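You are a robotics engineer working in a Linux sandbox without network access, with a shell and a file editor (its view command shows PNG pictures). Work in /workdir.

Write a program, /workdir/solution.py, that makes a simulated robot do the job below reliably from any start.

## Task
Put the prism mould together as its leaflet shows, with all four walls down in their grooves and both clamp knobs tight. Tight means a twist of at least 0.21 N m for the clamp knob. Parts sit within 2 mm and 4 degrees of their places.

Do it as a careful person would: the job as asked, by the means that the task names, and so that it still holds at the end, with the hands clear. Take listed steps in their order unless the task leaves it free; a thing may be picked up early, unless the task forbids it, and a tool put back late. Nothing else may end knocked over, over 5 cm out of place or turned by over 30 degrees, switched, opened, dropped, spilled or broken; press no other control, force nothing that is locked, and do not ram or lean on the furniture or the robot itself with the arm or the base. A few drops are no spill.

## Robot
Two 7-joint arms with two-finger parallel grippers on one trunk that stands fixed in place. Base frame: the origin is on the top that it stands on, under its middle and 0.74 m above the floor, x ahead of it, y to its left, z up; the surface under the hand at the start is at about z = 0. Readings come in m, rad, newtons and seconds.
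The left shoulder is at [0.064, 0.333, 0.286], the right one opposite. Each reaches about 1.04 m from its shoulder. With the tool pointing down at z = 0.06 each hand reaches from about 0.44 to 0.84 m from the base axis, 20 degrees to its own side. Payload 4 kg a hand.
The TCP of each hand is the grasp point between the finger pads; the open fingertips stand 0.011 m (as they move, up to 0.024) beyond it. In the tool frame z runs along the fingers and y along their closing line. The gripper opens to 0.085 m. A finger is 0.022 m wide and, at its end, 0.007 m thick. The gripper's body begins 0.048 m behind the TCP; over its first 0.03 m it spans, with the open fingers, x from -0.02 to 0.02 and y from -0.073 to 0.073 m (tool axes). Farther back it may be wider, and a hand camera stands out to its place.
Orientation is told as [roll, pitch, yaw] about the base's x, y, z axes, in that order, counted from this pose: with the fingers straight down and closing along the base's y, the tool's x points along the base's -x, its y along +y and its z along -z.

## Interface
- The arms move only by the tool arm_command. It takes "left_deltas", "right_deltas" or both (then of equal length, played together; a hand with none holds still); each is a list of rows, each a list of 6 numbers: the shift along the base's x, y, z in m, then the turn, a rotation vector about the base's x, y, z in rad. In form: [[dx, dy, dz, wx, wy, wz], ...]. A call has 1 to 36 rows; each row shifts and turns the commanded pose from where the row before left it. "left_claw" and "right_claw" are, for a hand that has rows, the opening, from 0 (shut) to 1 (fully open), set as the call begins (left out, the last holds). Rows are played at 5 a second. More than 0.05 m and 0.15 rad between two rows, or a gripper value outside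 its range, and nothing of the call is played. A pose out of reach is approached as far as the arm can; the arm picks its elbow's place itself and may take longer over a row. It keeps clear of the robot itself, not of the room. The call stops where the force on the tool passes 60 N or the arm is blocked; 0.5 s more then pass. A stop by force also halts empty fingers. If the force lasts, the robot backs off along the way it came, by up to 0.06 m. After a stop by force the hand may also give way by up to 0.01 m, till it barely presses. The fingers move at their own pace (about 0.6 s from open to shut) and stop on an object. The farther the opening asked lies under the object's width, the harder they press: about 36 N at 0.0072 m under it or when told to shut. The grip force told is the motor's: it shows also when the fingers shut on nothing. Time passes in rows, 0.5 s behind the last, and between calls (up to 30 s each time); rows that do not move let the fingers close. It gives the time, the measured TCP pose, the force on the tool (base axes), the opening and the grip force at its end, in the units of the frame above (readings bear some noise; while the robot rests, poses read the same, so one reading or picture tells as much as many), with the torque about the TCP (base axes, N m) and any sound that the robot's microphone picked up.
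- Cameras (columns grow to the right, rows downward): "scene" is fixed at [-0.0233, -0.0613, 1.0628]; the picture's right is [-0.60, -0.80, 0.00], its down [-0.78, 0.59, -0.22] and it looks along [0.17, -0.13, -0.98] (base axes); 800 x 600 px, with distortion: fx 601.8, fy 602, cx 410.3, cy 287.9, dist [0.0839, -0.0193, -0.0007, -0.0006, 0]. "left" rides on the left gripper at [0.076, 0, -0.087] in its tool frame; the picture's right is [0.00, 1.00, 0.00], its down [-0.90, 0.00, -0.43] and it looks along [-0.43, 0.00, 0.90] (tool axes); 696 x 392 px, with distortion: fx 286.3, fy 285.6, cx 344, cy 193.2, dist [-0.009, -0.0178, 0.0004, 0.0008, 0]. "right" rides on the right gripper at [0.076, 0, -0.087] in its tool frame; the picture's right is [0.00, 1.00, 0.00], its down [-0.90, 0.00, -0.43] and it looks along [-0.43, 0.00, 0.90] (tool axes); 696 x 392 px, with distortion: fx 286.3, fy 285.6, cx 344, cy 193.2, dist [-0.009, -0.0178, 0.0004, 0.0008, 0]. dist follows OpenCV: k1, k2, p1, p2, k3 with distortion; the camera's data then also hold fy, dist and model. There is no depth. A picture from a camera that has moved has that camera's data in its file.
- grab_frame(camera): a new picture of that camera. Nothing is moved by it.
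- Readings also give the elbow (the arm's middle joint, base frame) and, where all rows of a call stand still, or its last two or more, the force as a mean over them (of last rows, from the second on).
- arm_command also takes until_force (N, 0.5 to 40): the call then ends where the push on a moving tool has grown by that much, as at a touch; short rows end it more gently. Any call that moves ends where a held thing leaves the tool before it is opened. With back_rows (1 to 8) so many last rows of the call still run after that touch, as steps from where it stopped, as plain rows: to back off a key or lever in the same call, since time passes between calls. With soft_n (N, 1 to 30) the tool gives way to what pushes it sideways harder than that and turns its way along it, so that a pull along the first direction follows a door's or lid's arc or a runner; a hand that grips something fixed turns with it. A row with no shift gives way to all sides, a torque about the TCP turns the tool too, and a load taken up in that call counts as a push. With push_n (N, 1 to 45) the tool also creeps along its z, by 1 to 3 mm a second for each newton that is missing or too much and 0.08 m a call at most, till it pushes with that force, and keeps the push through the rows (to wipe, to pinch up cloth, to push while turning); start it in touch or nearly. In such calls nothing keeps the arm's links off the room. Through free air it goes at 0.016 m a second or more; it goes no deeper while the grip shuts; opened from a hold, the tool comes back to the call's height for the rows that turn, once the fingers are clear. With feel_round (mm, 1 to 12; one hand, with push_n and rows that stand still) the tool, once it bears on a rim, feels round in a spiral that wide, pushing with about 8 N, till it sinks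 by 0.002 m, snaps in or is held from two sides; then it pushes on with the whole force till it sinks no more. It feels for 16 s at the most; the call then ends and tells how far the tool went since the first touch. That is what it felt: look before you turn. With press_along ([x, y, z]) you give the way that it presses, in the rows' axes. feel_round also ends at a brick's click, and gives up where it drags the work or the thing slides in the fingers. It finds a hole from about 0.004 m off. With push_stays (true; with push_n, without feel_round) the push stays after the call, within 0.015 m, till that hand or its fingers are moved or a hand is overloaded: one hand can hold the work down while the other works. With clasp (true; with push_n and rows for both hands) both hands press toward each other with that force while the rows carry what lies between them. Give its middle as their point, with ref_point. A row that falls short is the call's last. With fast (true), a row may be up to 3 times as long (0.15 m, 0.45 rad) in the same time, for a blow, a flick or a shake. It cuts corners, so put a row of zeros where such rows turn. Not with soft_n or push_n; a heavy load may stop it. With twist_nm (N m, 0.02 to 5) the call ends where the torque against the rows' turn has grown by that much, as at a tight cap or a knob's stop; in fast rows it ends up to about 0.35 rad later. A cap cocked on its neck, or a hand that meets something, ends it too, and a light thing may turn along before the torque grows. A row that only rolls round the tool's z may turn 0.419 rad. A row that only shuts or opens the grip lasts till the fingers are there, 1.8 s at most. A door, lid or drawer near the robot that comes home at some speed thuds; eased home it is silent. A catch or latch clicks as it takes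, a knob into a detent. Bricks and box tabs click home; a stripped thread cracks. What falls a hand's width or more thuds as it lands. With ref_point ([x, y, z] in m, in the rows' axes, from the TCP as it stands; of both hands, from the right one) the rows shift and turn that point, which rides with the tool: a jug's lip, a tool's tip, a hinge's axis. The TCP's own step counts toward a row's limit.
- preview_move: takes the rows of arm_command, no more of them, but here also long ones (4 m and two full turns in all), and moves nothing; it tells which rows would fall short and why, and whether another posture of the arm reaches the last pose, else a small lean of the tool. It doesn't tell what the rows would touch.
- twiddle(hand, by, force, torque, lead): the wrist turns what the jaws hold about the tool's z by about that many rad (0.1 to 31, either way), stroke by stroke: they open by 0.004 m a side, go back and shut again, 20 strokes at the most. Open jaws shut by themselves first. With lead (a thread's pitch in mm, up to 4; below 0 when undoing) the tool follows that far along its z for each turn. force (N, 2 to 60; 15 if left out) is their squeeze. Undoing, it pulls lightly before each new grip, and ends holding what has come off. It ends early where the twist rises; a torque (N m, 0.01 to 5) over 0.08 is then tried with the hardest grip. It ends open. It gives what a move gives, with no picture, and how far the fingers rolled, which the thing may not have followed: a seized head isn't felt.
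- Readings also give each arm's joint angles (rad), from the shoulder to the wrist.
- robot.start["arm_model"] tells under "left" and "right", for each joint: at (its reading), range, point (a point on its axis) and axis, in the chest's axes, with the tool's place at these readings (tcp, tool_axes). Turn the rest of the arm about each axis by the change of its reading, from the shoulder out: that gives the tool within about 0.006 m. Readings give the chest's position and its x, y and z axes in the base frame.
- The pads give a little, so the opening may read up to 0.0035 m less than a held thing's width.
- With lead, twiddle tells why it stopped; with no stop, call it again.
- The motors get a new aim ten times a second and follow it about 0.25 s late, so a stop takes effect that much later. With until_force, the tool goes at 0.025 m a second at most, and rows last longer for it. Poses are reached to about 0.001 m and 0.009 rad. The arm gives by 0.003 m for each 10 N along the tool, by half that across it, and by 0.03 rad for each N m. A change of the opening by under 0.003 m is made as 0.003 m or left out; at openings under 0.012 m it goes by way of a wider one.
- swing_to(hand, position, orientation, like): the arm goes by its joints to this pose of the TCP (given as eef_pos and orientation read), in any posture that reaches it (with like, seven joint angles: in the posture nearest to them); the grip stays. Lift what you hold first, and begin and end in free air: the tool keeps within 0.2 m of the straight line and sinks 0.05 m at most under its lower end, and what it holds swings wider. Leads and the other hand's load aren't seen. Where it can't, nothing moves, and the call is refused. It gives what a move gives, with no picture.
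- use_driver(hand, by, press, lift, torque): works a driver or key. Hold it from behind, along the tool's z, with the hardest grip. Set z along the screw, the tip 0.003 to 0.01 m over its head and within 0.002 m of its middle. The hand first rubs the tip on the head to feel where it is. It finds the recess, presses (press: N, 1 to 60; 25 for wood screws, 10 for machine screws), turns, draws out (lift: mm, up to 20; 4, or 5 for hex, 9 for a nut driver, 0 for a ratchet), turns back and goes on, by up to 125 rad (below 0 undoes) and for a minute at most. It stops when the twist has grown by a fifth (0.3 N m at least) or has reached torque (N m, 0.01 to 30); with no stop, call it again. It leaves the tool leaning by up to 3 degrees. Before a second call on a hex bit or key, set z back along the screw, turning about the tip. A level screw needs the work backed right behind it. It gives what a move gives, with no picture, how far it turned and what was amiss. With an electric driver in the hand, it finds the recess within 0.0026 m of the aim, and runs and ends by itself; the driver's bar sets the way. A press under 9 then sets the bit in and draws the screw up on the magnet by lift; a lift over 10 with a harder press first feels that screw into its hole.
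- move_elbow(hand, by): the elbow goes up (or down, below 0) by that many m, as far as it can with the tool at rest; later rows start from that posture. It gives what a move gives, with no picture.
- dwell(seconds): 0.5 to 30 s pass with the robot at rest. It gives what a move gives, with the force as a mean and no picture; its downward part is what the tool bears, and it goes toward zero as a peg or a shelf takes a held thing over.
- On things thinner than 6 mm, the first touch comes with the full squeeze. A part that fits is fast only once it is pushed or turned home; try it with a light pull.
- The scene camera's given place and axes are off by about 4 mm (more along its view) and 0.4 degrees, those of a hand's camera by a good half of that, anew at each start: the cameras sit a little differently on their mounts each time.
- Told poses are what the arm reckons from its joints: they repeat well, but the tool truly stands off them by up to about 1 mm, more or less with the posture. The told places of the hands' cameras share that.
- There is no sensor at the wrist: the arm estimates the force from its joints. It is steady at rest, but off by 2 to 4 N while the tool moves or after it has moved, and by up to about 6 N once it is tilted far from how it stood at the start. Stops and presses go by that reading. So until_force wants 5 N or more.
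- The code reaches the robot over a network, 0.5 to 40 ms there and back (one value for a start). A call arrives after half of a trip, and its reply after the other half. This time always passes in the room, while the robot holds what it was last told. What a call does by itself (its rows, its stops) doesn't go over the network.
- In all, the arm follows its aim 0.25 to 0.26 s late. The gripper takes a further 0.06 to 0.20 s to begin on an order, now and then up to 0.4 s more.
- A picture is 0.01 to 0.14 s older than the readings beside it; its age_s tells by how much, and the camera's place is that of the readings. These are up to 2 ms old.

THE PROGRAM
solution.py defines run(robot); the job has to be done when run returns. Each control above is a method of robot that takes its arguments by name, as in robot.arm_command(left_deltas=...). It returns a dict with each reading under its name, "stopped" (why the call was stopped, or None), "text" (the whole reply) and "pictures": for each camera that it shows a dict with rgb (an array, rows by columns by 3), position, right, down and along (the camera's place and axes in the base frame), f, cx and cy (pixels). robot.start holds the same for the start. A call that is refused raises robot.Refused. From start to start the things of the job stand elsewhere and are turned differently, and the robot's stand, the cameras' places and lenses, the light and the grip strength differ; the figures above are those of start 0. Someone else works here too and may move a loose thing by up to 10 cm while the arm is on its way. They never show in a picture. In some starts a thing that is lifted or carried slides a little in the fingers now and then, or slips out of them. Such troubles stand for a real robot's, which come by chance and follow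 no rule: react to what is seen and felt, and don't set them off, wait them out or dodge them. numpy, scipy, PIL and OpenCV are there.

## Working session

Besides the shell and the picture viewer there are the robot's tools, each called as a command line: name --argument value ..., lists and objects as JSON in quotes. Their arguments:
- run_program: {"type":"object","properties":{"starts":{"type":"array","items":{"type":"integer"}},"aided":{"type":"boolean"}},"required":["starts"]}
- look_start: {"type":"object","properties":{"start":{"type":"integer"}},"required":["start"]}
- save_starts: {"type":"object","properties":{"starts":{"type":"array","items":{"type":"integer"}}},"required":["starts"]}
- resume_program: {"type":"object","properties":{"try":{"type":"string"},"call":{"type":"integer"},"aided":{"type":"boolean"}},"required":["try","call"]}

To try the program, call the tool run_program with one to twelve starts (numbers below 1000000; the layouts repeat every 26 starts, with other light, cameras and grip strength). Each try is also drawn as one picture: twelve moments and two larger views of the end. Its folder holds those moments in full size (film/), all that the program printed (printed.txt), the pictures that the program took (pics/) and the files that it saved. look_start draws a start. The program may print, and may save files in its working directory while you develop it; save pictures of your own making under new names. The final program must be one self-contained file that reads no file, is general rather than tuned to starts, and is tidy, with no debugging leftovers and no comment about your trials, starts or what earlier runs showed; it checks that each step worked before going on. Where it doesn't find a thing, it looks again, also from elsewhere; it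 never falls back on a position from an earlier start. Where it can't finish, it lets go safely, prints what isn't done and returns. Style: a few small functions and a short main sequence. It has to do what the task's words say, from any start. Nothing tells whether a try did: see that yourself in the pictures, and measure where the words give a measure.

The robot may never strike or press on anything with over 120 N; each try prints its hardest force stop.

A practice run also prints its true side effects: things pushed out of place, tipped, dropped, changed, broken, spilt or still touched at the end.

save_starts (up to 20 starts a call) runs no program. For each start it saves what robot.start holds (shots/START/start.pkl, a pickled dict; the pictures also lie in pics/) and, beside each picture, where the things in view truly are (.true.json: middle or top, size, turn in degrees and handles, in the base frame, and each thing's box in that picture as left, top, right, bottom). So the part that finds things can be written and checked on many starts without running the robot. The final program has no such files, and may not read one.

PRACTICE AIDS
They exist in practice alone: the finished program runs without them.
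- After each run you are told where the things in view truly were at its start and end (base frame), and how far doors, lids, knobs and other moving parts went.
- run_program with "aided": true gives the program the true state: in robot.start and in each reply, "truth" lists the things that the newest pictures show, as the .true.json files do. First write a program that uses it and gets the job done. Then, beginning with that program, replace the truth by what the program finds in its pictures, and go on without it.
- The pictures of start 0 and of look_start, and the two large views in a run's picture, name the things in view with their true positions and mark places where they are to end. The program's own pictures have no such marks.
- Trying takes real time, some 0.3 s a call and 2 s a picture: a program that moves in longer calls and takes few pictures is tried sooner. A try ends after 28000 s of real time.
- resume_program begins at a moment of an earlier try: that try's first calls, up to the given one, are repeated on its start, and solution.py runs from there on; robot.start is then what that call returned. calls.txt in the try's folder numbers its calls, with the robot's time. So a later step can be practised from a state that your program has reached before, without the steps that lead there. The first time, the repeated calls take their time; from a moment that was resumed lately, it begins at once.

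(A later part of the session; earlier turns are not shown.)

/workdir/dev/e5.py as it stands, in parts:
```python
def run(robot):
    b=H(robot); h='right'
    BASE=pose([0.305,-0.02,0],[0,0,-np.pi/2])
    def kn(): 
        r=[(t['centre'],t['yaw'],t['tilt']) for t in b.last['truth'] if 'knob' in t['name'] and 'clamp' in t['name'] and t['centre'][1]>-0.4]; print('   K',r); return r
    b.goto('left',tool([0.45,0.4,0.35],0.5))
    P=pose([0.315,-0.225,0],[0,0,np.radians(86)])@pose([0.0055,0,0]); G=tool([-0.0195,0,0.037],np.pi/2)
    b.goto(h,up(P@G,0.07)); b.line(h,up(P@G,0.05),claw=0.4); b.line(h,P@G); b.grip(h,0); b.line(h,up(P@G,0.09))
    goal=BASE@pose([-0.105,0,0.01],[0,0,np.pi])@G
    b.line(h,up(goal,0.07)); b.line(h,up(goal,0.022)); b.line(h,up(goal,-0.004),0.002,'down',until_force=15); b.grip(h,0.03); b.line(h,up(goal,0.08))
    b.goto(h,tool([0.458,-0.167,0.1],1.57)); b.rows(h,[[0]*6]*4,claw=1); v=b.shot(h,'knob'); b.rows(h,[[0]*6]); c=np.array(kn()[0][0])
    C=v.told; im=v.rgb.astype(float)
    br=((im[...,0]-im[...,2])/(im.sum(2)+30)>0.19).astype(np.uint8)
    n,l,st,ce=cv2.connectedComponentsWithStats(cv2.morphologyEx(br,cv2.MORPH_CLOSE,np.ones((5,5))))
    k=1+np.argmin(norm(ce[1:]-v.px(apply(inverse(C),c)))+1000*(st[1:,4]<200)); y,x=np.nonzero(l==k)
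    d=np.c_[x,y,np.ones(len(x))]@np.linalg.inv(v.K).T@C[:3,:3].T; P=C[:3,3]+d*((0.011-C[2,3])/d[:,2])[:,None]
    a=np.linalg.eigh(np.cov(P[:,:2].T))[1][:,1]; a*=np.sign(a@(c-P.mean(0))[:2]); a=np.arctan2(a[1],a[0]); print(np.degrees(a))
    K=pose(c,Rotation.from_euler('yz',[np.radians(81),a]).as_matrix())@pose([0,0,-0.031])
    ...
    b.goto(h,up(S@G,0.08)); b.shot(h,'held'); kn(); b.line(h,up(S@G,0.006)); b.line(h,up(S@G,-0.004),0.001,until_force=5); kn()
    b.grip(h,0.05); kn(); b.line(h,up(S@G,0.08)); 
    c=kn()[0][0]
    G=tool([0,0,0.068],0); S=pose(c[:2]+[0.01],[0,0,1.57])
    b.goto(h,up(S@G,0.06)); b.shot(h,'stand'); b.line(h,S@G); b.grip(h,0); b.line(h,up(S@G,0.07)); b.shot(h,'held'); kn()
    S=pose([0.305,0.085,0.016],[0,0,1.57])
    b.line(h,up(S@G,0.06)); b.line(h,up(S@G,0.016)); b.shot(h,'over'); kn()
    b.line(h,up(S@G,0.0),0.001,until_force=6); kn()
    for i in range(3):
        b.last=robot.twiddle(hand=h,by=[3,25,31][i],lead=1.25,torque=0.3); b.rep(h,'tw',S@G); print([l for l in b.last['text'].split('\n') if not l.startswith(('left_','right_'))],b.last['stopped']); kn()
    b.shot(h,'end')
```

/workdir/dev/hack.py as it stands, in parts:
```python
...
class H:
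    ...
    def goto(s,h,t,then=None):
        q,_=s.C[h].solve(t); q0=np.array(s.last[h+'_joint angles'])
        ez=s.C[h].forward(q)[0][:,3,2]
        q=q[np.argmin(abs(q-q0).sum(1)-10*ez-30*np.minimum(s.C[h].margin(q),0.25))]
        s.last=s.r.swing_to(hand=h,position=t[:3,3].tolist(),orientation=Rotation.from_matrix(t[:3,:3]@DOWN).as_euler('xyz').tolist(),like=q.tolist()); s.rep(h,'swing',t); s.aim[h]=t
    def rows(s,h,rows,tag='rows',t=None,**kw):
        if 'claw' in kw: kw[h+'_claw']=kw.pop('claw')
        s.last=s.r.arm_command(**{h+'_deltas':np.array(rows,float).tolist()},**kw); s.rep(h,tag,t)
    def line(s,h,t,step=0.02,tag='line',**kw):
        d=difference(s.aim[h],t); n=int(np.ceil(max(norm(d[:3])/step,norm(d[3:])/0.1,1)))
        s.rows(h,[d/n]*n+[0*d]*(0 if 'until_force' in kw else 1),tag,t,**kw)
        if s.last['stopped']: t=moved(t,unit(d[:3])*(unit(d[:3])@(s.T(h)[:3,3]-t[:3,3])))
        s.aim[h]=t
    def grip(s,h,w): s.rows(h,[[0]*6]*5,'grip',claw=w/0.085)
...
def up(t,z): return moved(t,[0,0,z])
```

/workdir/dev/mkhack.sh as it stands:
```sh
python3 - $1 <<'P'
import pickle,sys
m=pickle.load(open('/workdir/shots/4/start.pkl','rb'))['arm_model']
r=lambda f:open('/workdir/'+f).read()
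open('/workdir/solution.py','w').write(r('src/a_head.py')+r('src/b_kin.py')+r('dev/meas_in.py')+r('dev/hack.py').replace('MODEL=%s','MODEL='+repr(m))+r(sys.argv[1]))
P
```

View /workdir/dev/m1.png

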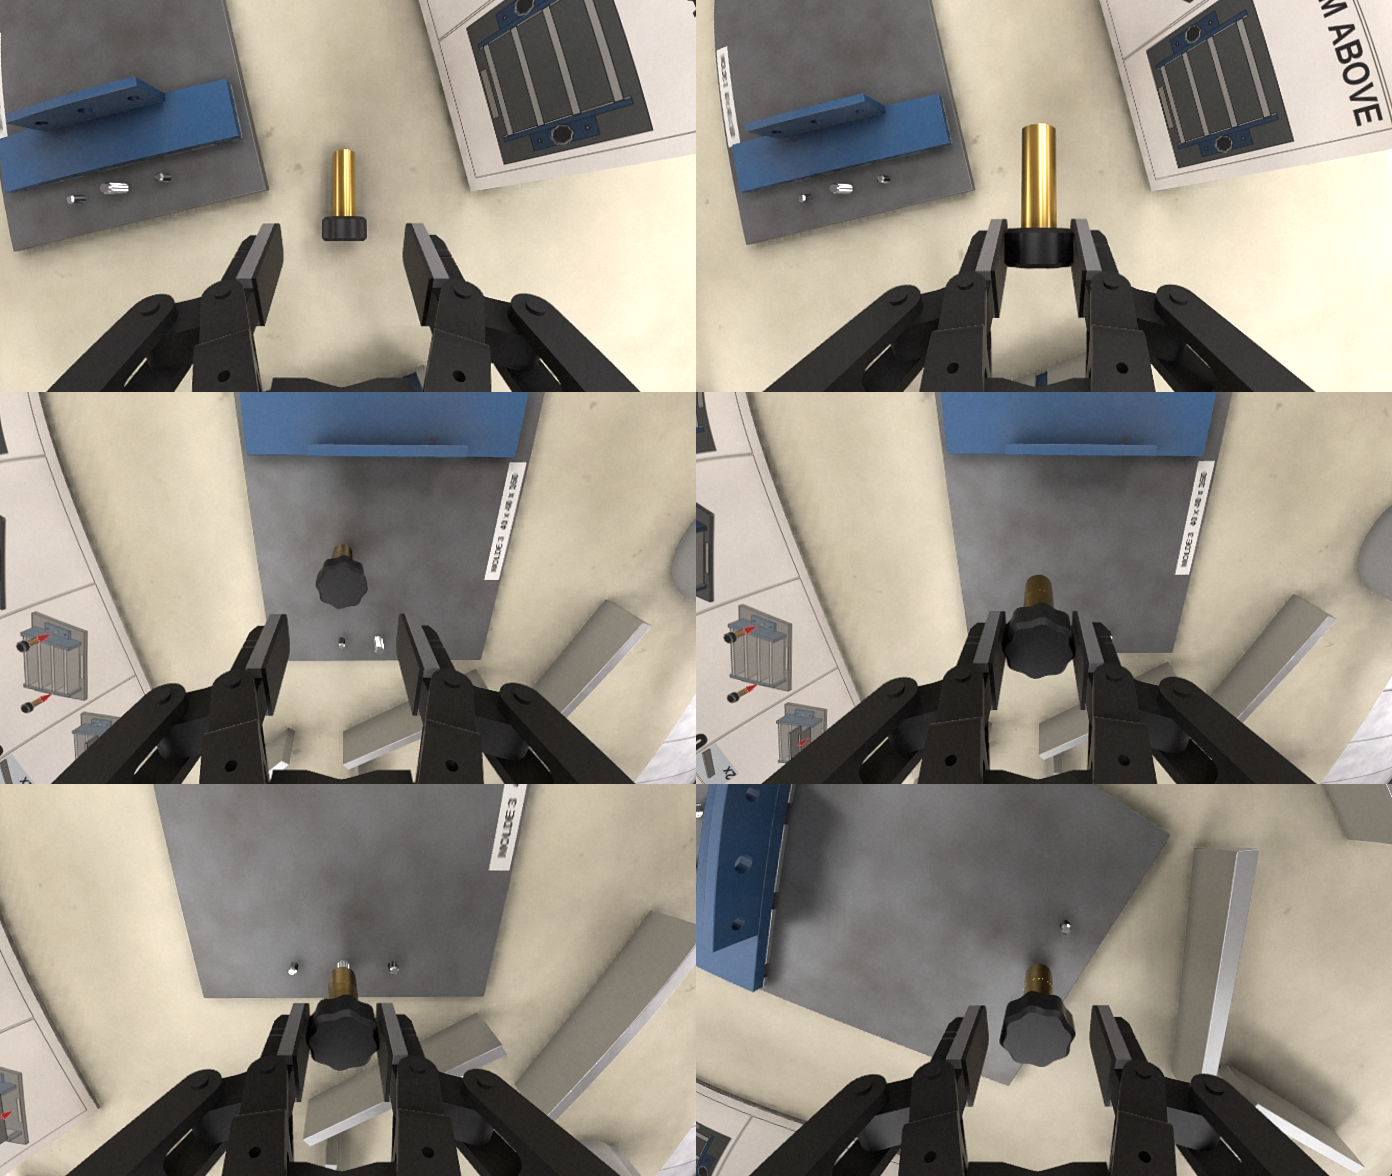

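```bash
cd /workdir
python3 - <<'E'
s=open('/workdir/dev/e5.py').read()
s=s.replace("b.line(h,up(goal,0.07)); b.line(h,up(goal,0.022))","b.line(h,up(P@G,0.2)); b.goto(h,up(goal,0.15)); b.line(h,up(goal,0.022))")
s=s[:s.index("    for i in range(3):")]
s+='''    b.grip(h,0.042)
    sg=-1
    def roll(a,lead=0,**k):
        n=int(np.ceil(abs(a)/0.4)); b.rows(h,[[0,0,-lead*a/2/np.pi/n,0,0,-a/n]]*n,'roll',S@G,**k)
    for i in range(11):
        q=b.last[h+'_joint angles']; print(q,[l for l in b.last['text'].split('\\n') if 'allow' in l])
        roll(-np.floor((2.9+sg*q[6])/(np.pi/4))*np.pi/4)
        b.rows(h,[[0]*6],'shut',claw=0.028/0.085)
        roll(1.5*np.pi,0.00125*(i%2),twist_nm=0.3); kn()
        if b.last['stopped']: break
        b.rows(h,[[0]*6],'open',claw=0.042/0.085)
        if i%2==0: b.rows(h,[[0,0,-0.00094,0,0,0]])
'''
s=s.replace("n=int(np.ceil(abs(a)/0.4))","n=int(np.ceil(abs(a)/(0.145 if lead else 0.4)))")
open('/workdir/dev/e6.py','w').write(s)
E
bash dev/mkhack.sh dev/e6.py
```

```text
(no output)
```

run_program --starts '[10]' --aided true

```text
start 10: the program ran to its end; ended at 131 s after 52 calls; force stops 0; side effects: pm knob1 is still touched; picture: runs/011_start10/film.png
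truly, at the start (base frame, m): grooved end plate middle [0.315, -0.225, 0.02], turned 86.0 degrees; grooved end plate middle [0.401, -0.333, 0.02], turned -82.0 degrees; mould wall middle [0.122, 0.129, 0.02], turned 70.0 degrees; mould wall middle [0.325, 0.336, 0.02], turned -96.0 degrees; mould wall middle [0.268, 0.179, 0.02], turned 34.0 degrees; mould wall middle [0.452, 0.279, 0.02], turned 48.0 degrees; clamp knob middle [0.226, -0.462, 0.019], turned -87.0 degrees; clamp knob middle [0.458, -0.167, 0.012], turned 7.0 degrees; prism mould leaflet middle [0.638, 0.028, 0.133], turned -89.0 degrees; knob peg block middle [0.293, -0.437, 0.013], turned -69.0 degrees; prism mould base middle [0.305, -0.02, 0.014], turned -90.0 degrees; mortar prism middle [0.65, 0.396, 0.02], turned -85.0 degrees
truly, at the end (base frame, m): grooved end plate middle [0.305, 0.079, 0.03], turned 90.0 degrees; grooved end plate middle [0.401, -0.333, 0.02], turned -82.0 degrees; mould wall middle [0.122, 0.129, 0.02], turned 70.0 degrees; mould wall middle [0.325, 0.336, 0.02], turned -96.0 degrees; mould wall middle [0.268, 0.179, 0.02], turned 34.0 degrees; mould wall middle [0.452, 0.279, 0.02], turned 48.0 degrees; clamp knob middle [0.226, -0.462, 0.019], turned -87.0 degrees; clamp knob middle [0.305, 0.085, 0.052], turned -146.0 degrees; prism mould base middle [0.305, -0.02, 0.014], turned -90.0 degrees; prism mould leaflet middle [0.638, 0.028, 0.133], turned -89.0 degrees; mortar prism middle [0.65, 0.396, 0.02], turned -85.0 degrees; mortar prism middle [0.65, 0.458, 0.02], turned -92.0 degrees; mortar prism middle [0.65, 0.52, 0.02], turned -87.0 degrees
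.1, 0.2, -0.7] M [-0.14, -0.14, -0.13] w 0.0497 0.1 
line 83.3 [ 0.5 -1.  -0.3  2.   4.   4. ] F [-1.4, 1.1, -0.8] M [-0.24, 0.02, -0.02] w 0.0497 0.1 
grip 85.2  F [-0.5, 0.5, 0.0] M [-0.03, 0.03, 0.09] w 0.0315 27.9 
line 86.7 [-0.2 -0.4 -0.  -0.  -2.  -3. ] F [-0.2, 1.2, -1.8] M [-0.21, -0.1, 0.01] w 0.0315 28.3 
   K [([0.337, 0.001, 0.111], -54.0, 1)]
line 88.5 [-0.1  0.4 -0.1 -0.  -2.  -3. ] F [-0.8, -1.3, -1.3] M [0.28, -0.15, -0.06] w 0.0315 27.9 
line 89.8 [-0.5 -0.6 -0.3  2.  -2.  -3. ] F [0.7, -0.2, -0.5] M [0.0, 0.15, -0.02] w 0.0315 27.6 
   K [([0.304, 0.085, 0.063], -54.0, 1)]
line 92.4 [ 0.3 -0.1  7.2  2.  -0.  -3. ] F [0.3, -0.5, -0.2] M [-0.03, 0.15, -0.35] w 0.0315 27.5 ['TOUCH']
   K [([0.305, 0.085, 0.055], -54.0, 0)]
grip 94.1  F [0.2, -0.4, -0.3] M [-0.03, 0.13, -0.35] w 0.0423 0.1 
[1.452, 0.728, 0.667, 1.705, -0.552, 0.904, -2.131] ["right joints allow a turn about the tool's z of: [1.396, -6.283]"]
roll 98.3 [    0.5      0.4      7.5      3.92     0.8  -1563.  ] F [0.6, -1.3, -1.3] M [0.22, 0.3, 0.08] w 0.0421 0.1 
shut 99.2  F [-0.3, 0.8, -0.2] M [-0.03, 0.09, -0.02] w 0.0315 18.1 
roll 103.3 [ 0.1 -0.7  6.7  2.   2.  -3. ] F [2.4, -1.0, -0.6] M [-0.25, 0.1, -0.02] w 0.0315 17.6 
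   K [([0.305, 0.085, 0.054], 35.0, 0)]
open 104.4  F [-0.5, 0.2, -2.4] M [-0.05, 0.07, 0.07] w 0.0423 0.1 
rows 105.1  F [-0.5, 0.1, -1.5] M [0.05, -0.09, 0.14] w 0.0423 0.1 
[1.71, 0.981, 1.234, 1.714, -0.997, 1.215, -1.778] ["right joints allow a turn about the tool's z of: [1.396, -6.283]"]
roll 108.7 [    0.4      0.1      6.6      5.88     2.45 -2351.99] F [-0.5, 1.7, -1.1] M [-0.06, 0.06, 0.07] w 0.0423 0.0 
shut 109.6  F [-0.2, 3.6, -0.4] M [0.05, -0.05, -0.01] w 0.0313 18.3 
roll 117.9 [   0.3    0.3    5.8    0.     0.  -785. ] F [1.3, 0.3, 0.7] M [-0.1, 0.03, 0.03] w 0.0313 17.8 
   K [([0.305, 0.085, 0.053], 125.0, 0)]
open 118.8  F [0.9, 0.5, 0.8] M [-0.09, 0.02, 0.02] w 0.0423 0.1 
[1.374, 0.7, 0.534, 1.7, -0.445, 0.866, -3.005] ["right joints allow a turn about the tool's z of: [0.524, -6.283]"]
roll 123.7 [    0.7     -0.1      6.3     -1.57     1.57 -1568.  ] F [-0.9, 0.7, -0.7] M [-0.1, -0.14, -0.11] w 0.0423 0.0 
shut 124.8  F [1.0, 0.4, -0.6] M [-0.04, 0.09, -0.14] w 0.0313 17.9 
roll 130.8 [ 0.2 -0.2  5.7  2.  -4.   1. ] F [-1.1, 0.2, -0.2] M [-0.09, -0.21, 0.16] w 0.0313 17.9 ['stopped in row 12 (right hand): the torque grew by the amount asked; the commanded pose is now the measured one']
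   K [([0.305, 0.085, 0.052], -146.0, 0)]
```

```bash
cd /workdir && ls -la . src dev runs | head -100 && cat src/a_head.py src/b_kin.py
```

```text
.:
total 56
drwxr-xr-x  8 agent agent  4096 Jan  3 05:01 .
drwxr-xr-x 22 root  root   4096 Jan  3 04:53 ..
drwxr-xr-x  2 agent agent  4096 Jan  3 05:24 dev
drwxr-xr-x  2 agent agent  4096 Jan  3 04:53 pics
drwxr-xr-x 11 agent agent  4096 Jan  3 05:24 runs
drwxr-xr-x 32 agent agent  4096 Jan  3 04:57 shots
-rw-r--r--  1 agent agent 16593 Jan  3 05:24 solution.py
drwxr-xr-x  2 agent agent  4096 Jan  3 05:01 src
drwxr-xr-x  3 agent agent  4096 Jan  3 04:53 start0

dev:
total 10888
drwxr-xr-x 2 agent agent    4096 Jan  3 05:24 .
drwxr-xr-x 8 agent agent    4096 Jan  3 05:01 ..
-rw-r--r-- 1 agent agent    1595 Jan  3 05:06 cal4.pkl
-rw-r--r-- 1 agent agent    1167 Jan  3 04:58 e1.py
-rw-r--r-- 1 agent agent    2882 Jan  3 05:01 e2.py
-rw-r--r-- 1 agent agent    1838 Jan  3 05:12 e3.py
-rw-r--r-- 1 agent agent    1151 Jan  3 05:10 e4.py
-rw-r--r-- 1 agent agent    2626 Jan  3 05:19 e5.py
-rw-r--r-- 1 agent agent    3006 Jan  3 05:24 e6.py
-rw-r--r-- 1 agent agent    2967 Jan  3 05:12 hack.py
-rw-r--r-- 1 agent agent    1255 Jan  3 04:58 lib0.py
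-rw-r--r-- 1 agent agent 2308547 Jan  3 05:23 m1.png
-rw-r--r-- 1 agent agent 3509438 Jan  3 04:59 m2.png
-rw-r--r-- 1 agent agent 3090584 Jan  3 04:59 m3.png
-rw-r--r-- 1 agent agent 2148115 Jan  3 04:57 m4.png
-rw-r--r-- 1 agent agent    3470 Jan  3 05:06 meas.py
-rw-r--r-- 1 agent agent    3363 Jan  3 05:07 meas_in.py
-rw-r--r-- 1 agent agent     311 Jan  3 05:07 mkhack.sh
-rw-r--r-- 1 agent agent     612 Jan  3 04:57 mont.py
-rw-r--r-- 1 agent agent     358 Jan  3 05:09 show.py
-rw-r--r-- 1 agent agent    1126 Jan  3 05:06 t1.py
-rw-r--r-- 1 agent agent    1069 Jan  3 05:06 t2.py
-rw-r--r-- 1 agent agent    1742 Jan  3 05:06 t3.py
-rw-r--r-- 1 agent agent    1045 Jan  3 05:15 t4.py
-rw-r--r-- 1 agent agent    1761 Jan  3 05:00 vz.py

runs:
total 44
drwxr-xr-x 11 agent agent 4096 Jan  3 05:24 .
drwxr-xr-x  8 agent agent 4096 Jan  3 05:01 ..
drwxr-xr-x  4 agent agent 4096 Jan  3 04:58 003_start4
drwxr-xr-x  4 agent agent 4096 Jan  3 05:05 004_start4
drwxr-xr-x  4 agent agent 4096 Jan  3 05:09 005_start4
drwxr-xr-x  4 agent agent 4096 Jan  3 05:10 006_start4
drwxr-xr-x  4 agent agent 4096 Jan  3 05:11 007_start4
drwxr-xr-x  4 agent agent 4096 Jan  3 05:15 008_start4
drwxr-xr-x  4 agent agent 4096 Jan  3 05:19 009_start4
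drwxr-xr-x  4 agent agent 4096 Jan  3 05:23 010_start10
drwxr-xr-x  4 agent agent 4096 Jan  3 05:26 011_start10

src:
total 20
drwxr-xr-x 2 agent agent 4096 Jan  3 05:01 .
drwxr-xr-x 8 agent agent 4096 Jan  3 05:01 ..
-rw-r--r-- 1 agent agent 1461 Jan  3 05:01 a_head.py
-rw-r--r-- 1 agent agent 4209 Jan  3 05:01 b_kin.py
"""Assemble the prism mould: both end plates, the four walls, then the two clamp knobs."""
import itertools

import cv2
import numpy as np
from scipy.spatial.transform import Rotation

HANDS = ("left", "right")
X, Y, Z = np.eye(3)
RANDOM = np.random.default_rng(0)


# ---------------------------------------------------------------- rigid motions

def pose(shift=(0, 0, 0), turn=(0, 0, 0)):
    """A 4 x 4 pose from a shift and a rotation vector or matrix."""
    result = np.eye(4)
    result[:3, :3] = turn if np.ndim(turn) == 2 else cv2.Rodrigues(np.array(turn, float))[0]
    result[:3, 3] = shift
    return result


def inverse(frame):
    return pose(-frame[:3, :3].T @ frame[:3, 3], frame[:3, :3].T)


def apply(frame, points):
    return np.asarray(points) @ frame[:3, :3].T + frame[:3, 3]


def difference(start, end):
    """The shift and the rotation vector, in base axes, that lead from one pose to another."""
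    turn = Rotation.from_matrix(end[..., :3, :3] @ np.swapaxes(start[..., :3, :3], -1, -2))
    return np.concatenate([end[..., :3, 3] - start[..., :3, 3], turn.as_rotvec()], -1)


def moved(frame, shift, turn=(0, 0, 0)):
    """The pose shifted, and turned about its own origin, in base axes."""
    return pose(frame[:3, 3] + shift, pose(turn=turn)[:3, :3] @ frame[:3, :3])


def norm(vectors):
    return np.sqrt(np.einsum("...i,...i", vectors, vectors))


def unit(vectors):
    return vectors / (norm(vectors)[..., None] + 1e-12)


# ---------------------------------------------------------------- kinematics

class Chain:
    """Kinematics of one arm, for many postures at a time."""

    def __init__(self, model, chest):
        points = np.array(model["point"] + [model["tcp"]]) + chest
        axes, tool = unit(np.array(model["axis"])), np.array(model["tool_axes"]).T
        for i, angle in enumerate(model["at"]):
            back = pose(turn=-angle * axes[i])[:3, :3]
            points[i + 1:] = (points[i + 1:] - points[i]) @ back.T + points[i]
            axes[i + 1:], tool = axes[i + 1:] @ back.T, back @ tool
        self.points, self.axes, self.tool = points, axes.round(), tool.round()
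        self.low, self.high = np.array(model["range"]).T

    def forward(self, postures):
        """Joint places (with the TCP last), joint axes and tool poses."""
        postures = np.atleast_2d(postures)
        turn = np.tile(np.eye(3), (len(postures), 1, 1))
        places, axes = [np.tile(self.points[0], (len(postures), 1))], []
        for axis, link, angle in zip(self.axes, np.diff(self.points, axis=0), postures.T[..., None, None]):
            cross = np.cross(np.eye(3), axis)
            turn = turn @ (np.eye(3) + np.sin(angle) * cross + (1 - np.cos(angle)) * (cross @ cross))
            axes.append(turn @ axis)
            places.append(places[-1] + turn @ link)
        tools = np.tile(np.eye(4), (len(postures), 1, 1))
        tools[:, :3, :3], tools[:, :3, 3] = turn @ self.tool, places[-1]
        return np.stack(places, 1), np.stack(axes, 1), tools

    def margin(self, postures):
        """How far each posture is from a joint's end or a stretched elbow."""
        room = np.minimum(postures - self.low, self.high - postures)
        return np.minimum(room.min(-1), 0.4 * postures[..., 3] - 0.06)

    def follow(self, postures, tools, rounds=5):
        """The nearest postures that give these tool poses, and whether they do."""
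        for _ in range(rounds):
            places, axes, now = self.forward(postures)
            error = difference(now, tools)
            rates = np.concatenate([np.cross(axes, places[:, 7:] - places[:, :7]), axes], 2)
            step = rates @ np.linalg.solve(rates.mT @ rates + 2e-5 * np.eye(6), error[..., None])
            postures = np.clip(postures + np.clip(step[..., 0], -0.4, 0.4), self.low, self.high)
        return postures, np.abs(error).max(1) < 5e-4

    def solve(self, tools, swivels=np.linspace(-1.6, 1.6, 9)):
        """All postures for these tool poses over the elbow's swivel, with the index of their pose."""
        tools = np.reshape(tools, (-1, 4, 4))
        upper, fore, hand = np.diff(self.points[[1, 3, 5, 7], 2])
        span = tools[:, :3, 3] - hand * tools[:, :3, 2] - [*self.points[0, :2], self.points[1, 2]]
        bend = np.arccos(np.clip((norm(span) ** 2 - upper ** 2 - fore ** 2) / (2 * upper * fore), -1, 1))
        index = np.repeat(np.flatnonzero((bend > 0.1) & (bend < self.high[3] + 0.02)), len(swivels))
        if not len(index):
            return np.zeros((0, 7)), index
        way, bend = unit(span[index]), bend[index]
        lean = np.arccos(way[:, 2]) - np.arctan2(fore * np.sin(bend), upper + fore * np.cos(bend))
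        shoulder = (Rotation.from_rotvec(way * (np.resize(swivels, len(index))[:, None] + 1e-3))
                    * Rotation.from_euler("ZY", np.c_[np.arctan2(way[:, 1], way[:, 0]), lean]))
        elbow = shoulder * Rotation.from_rotvec(bend[:, None] * Y)
        wrist = elbow.inv() * Rotation.from_matrix(tools[index, :3, :3] @ self.tool.T)
        first, last = ([angles, angles * [1, -1, 1] + [np.pi, 0, np.pi]]
                       for angles in (shoulder.as_euler("ZYZ"), wrist.as_euler("ZYZ")))
        postures = np.concatenate([np.c_[a, bend, b] for a in first for b in last]) * self.axes.sum(1)
        postures, index = (postures + np.pi) % (2 * np.pi) - np.pi, np.tile(index, 4)
        near = self.margin(postures) > -0.03
        if not near.any():
            return postures[near], index[near]
        postures, exact = self.follow(postures[near], tools[index[near]], 4)
        good = exact & (self.margin(postures) > 0.015)
        return postures[good], index[near][good]
```

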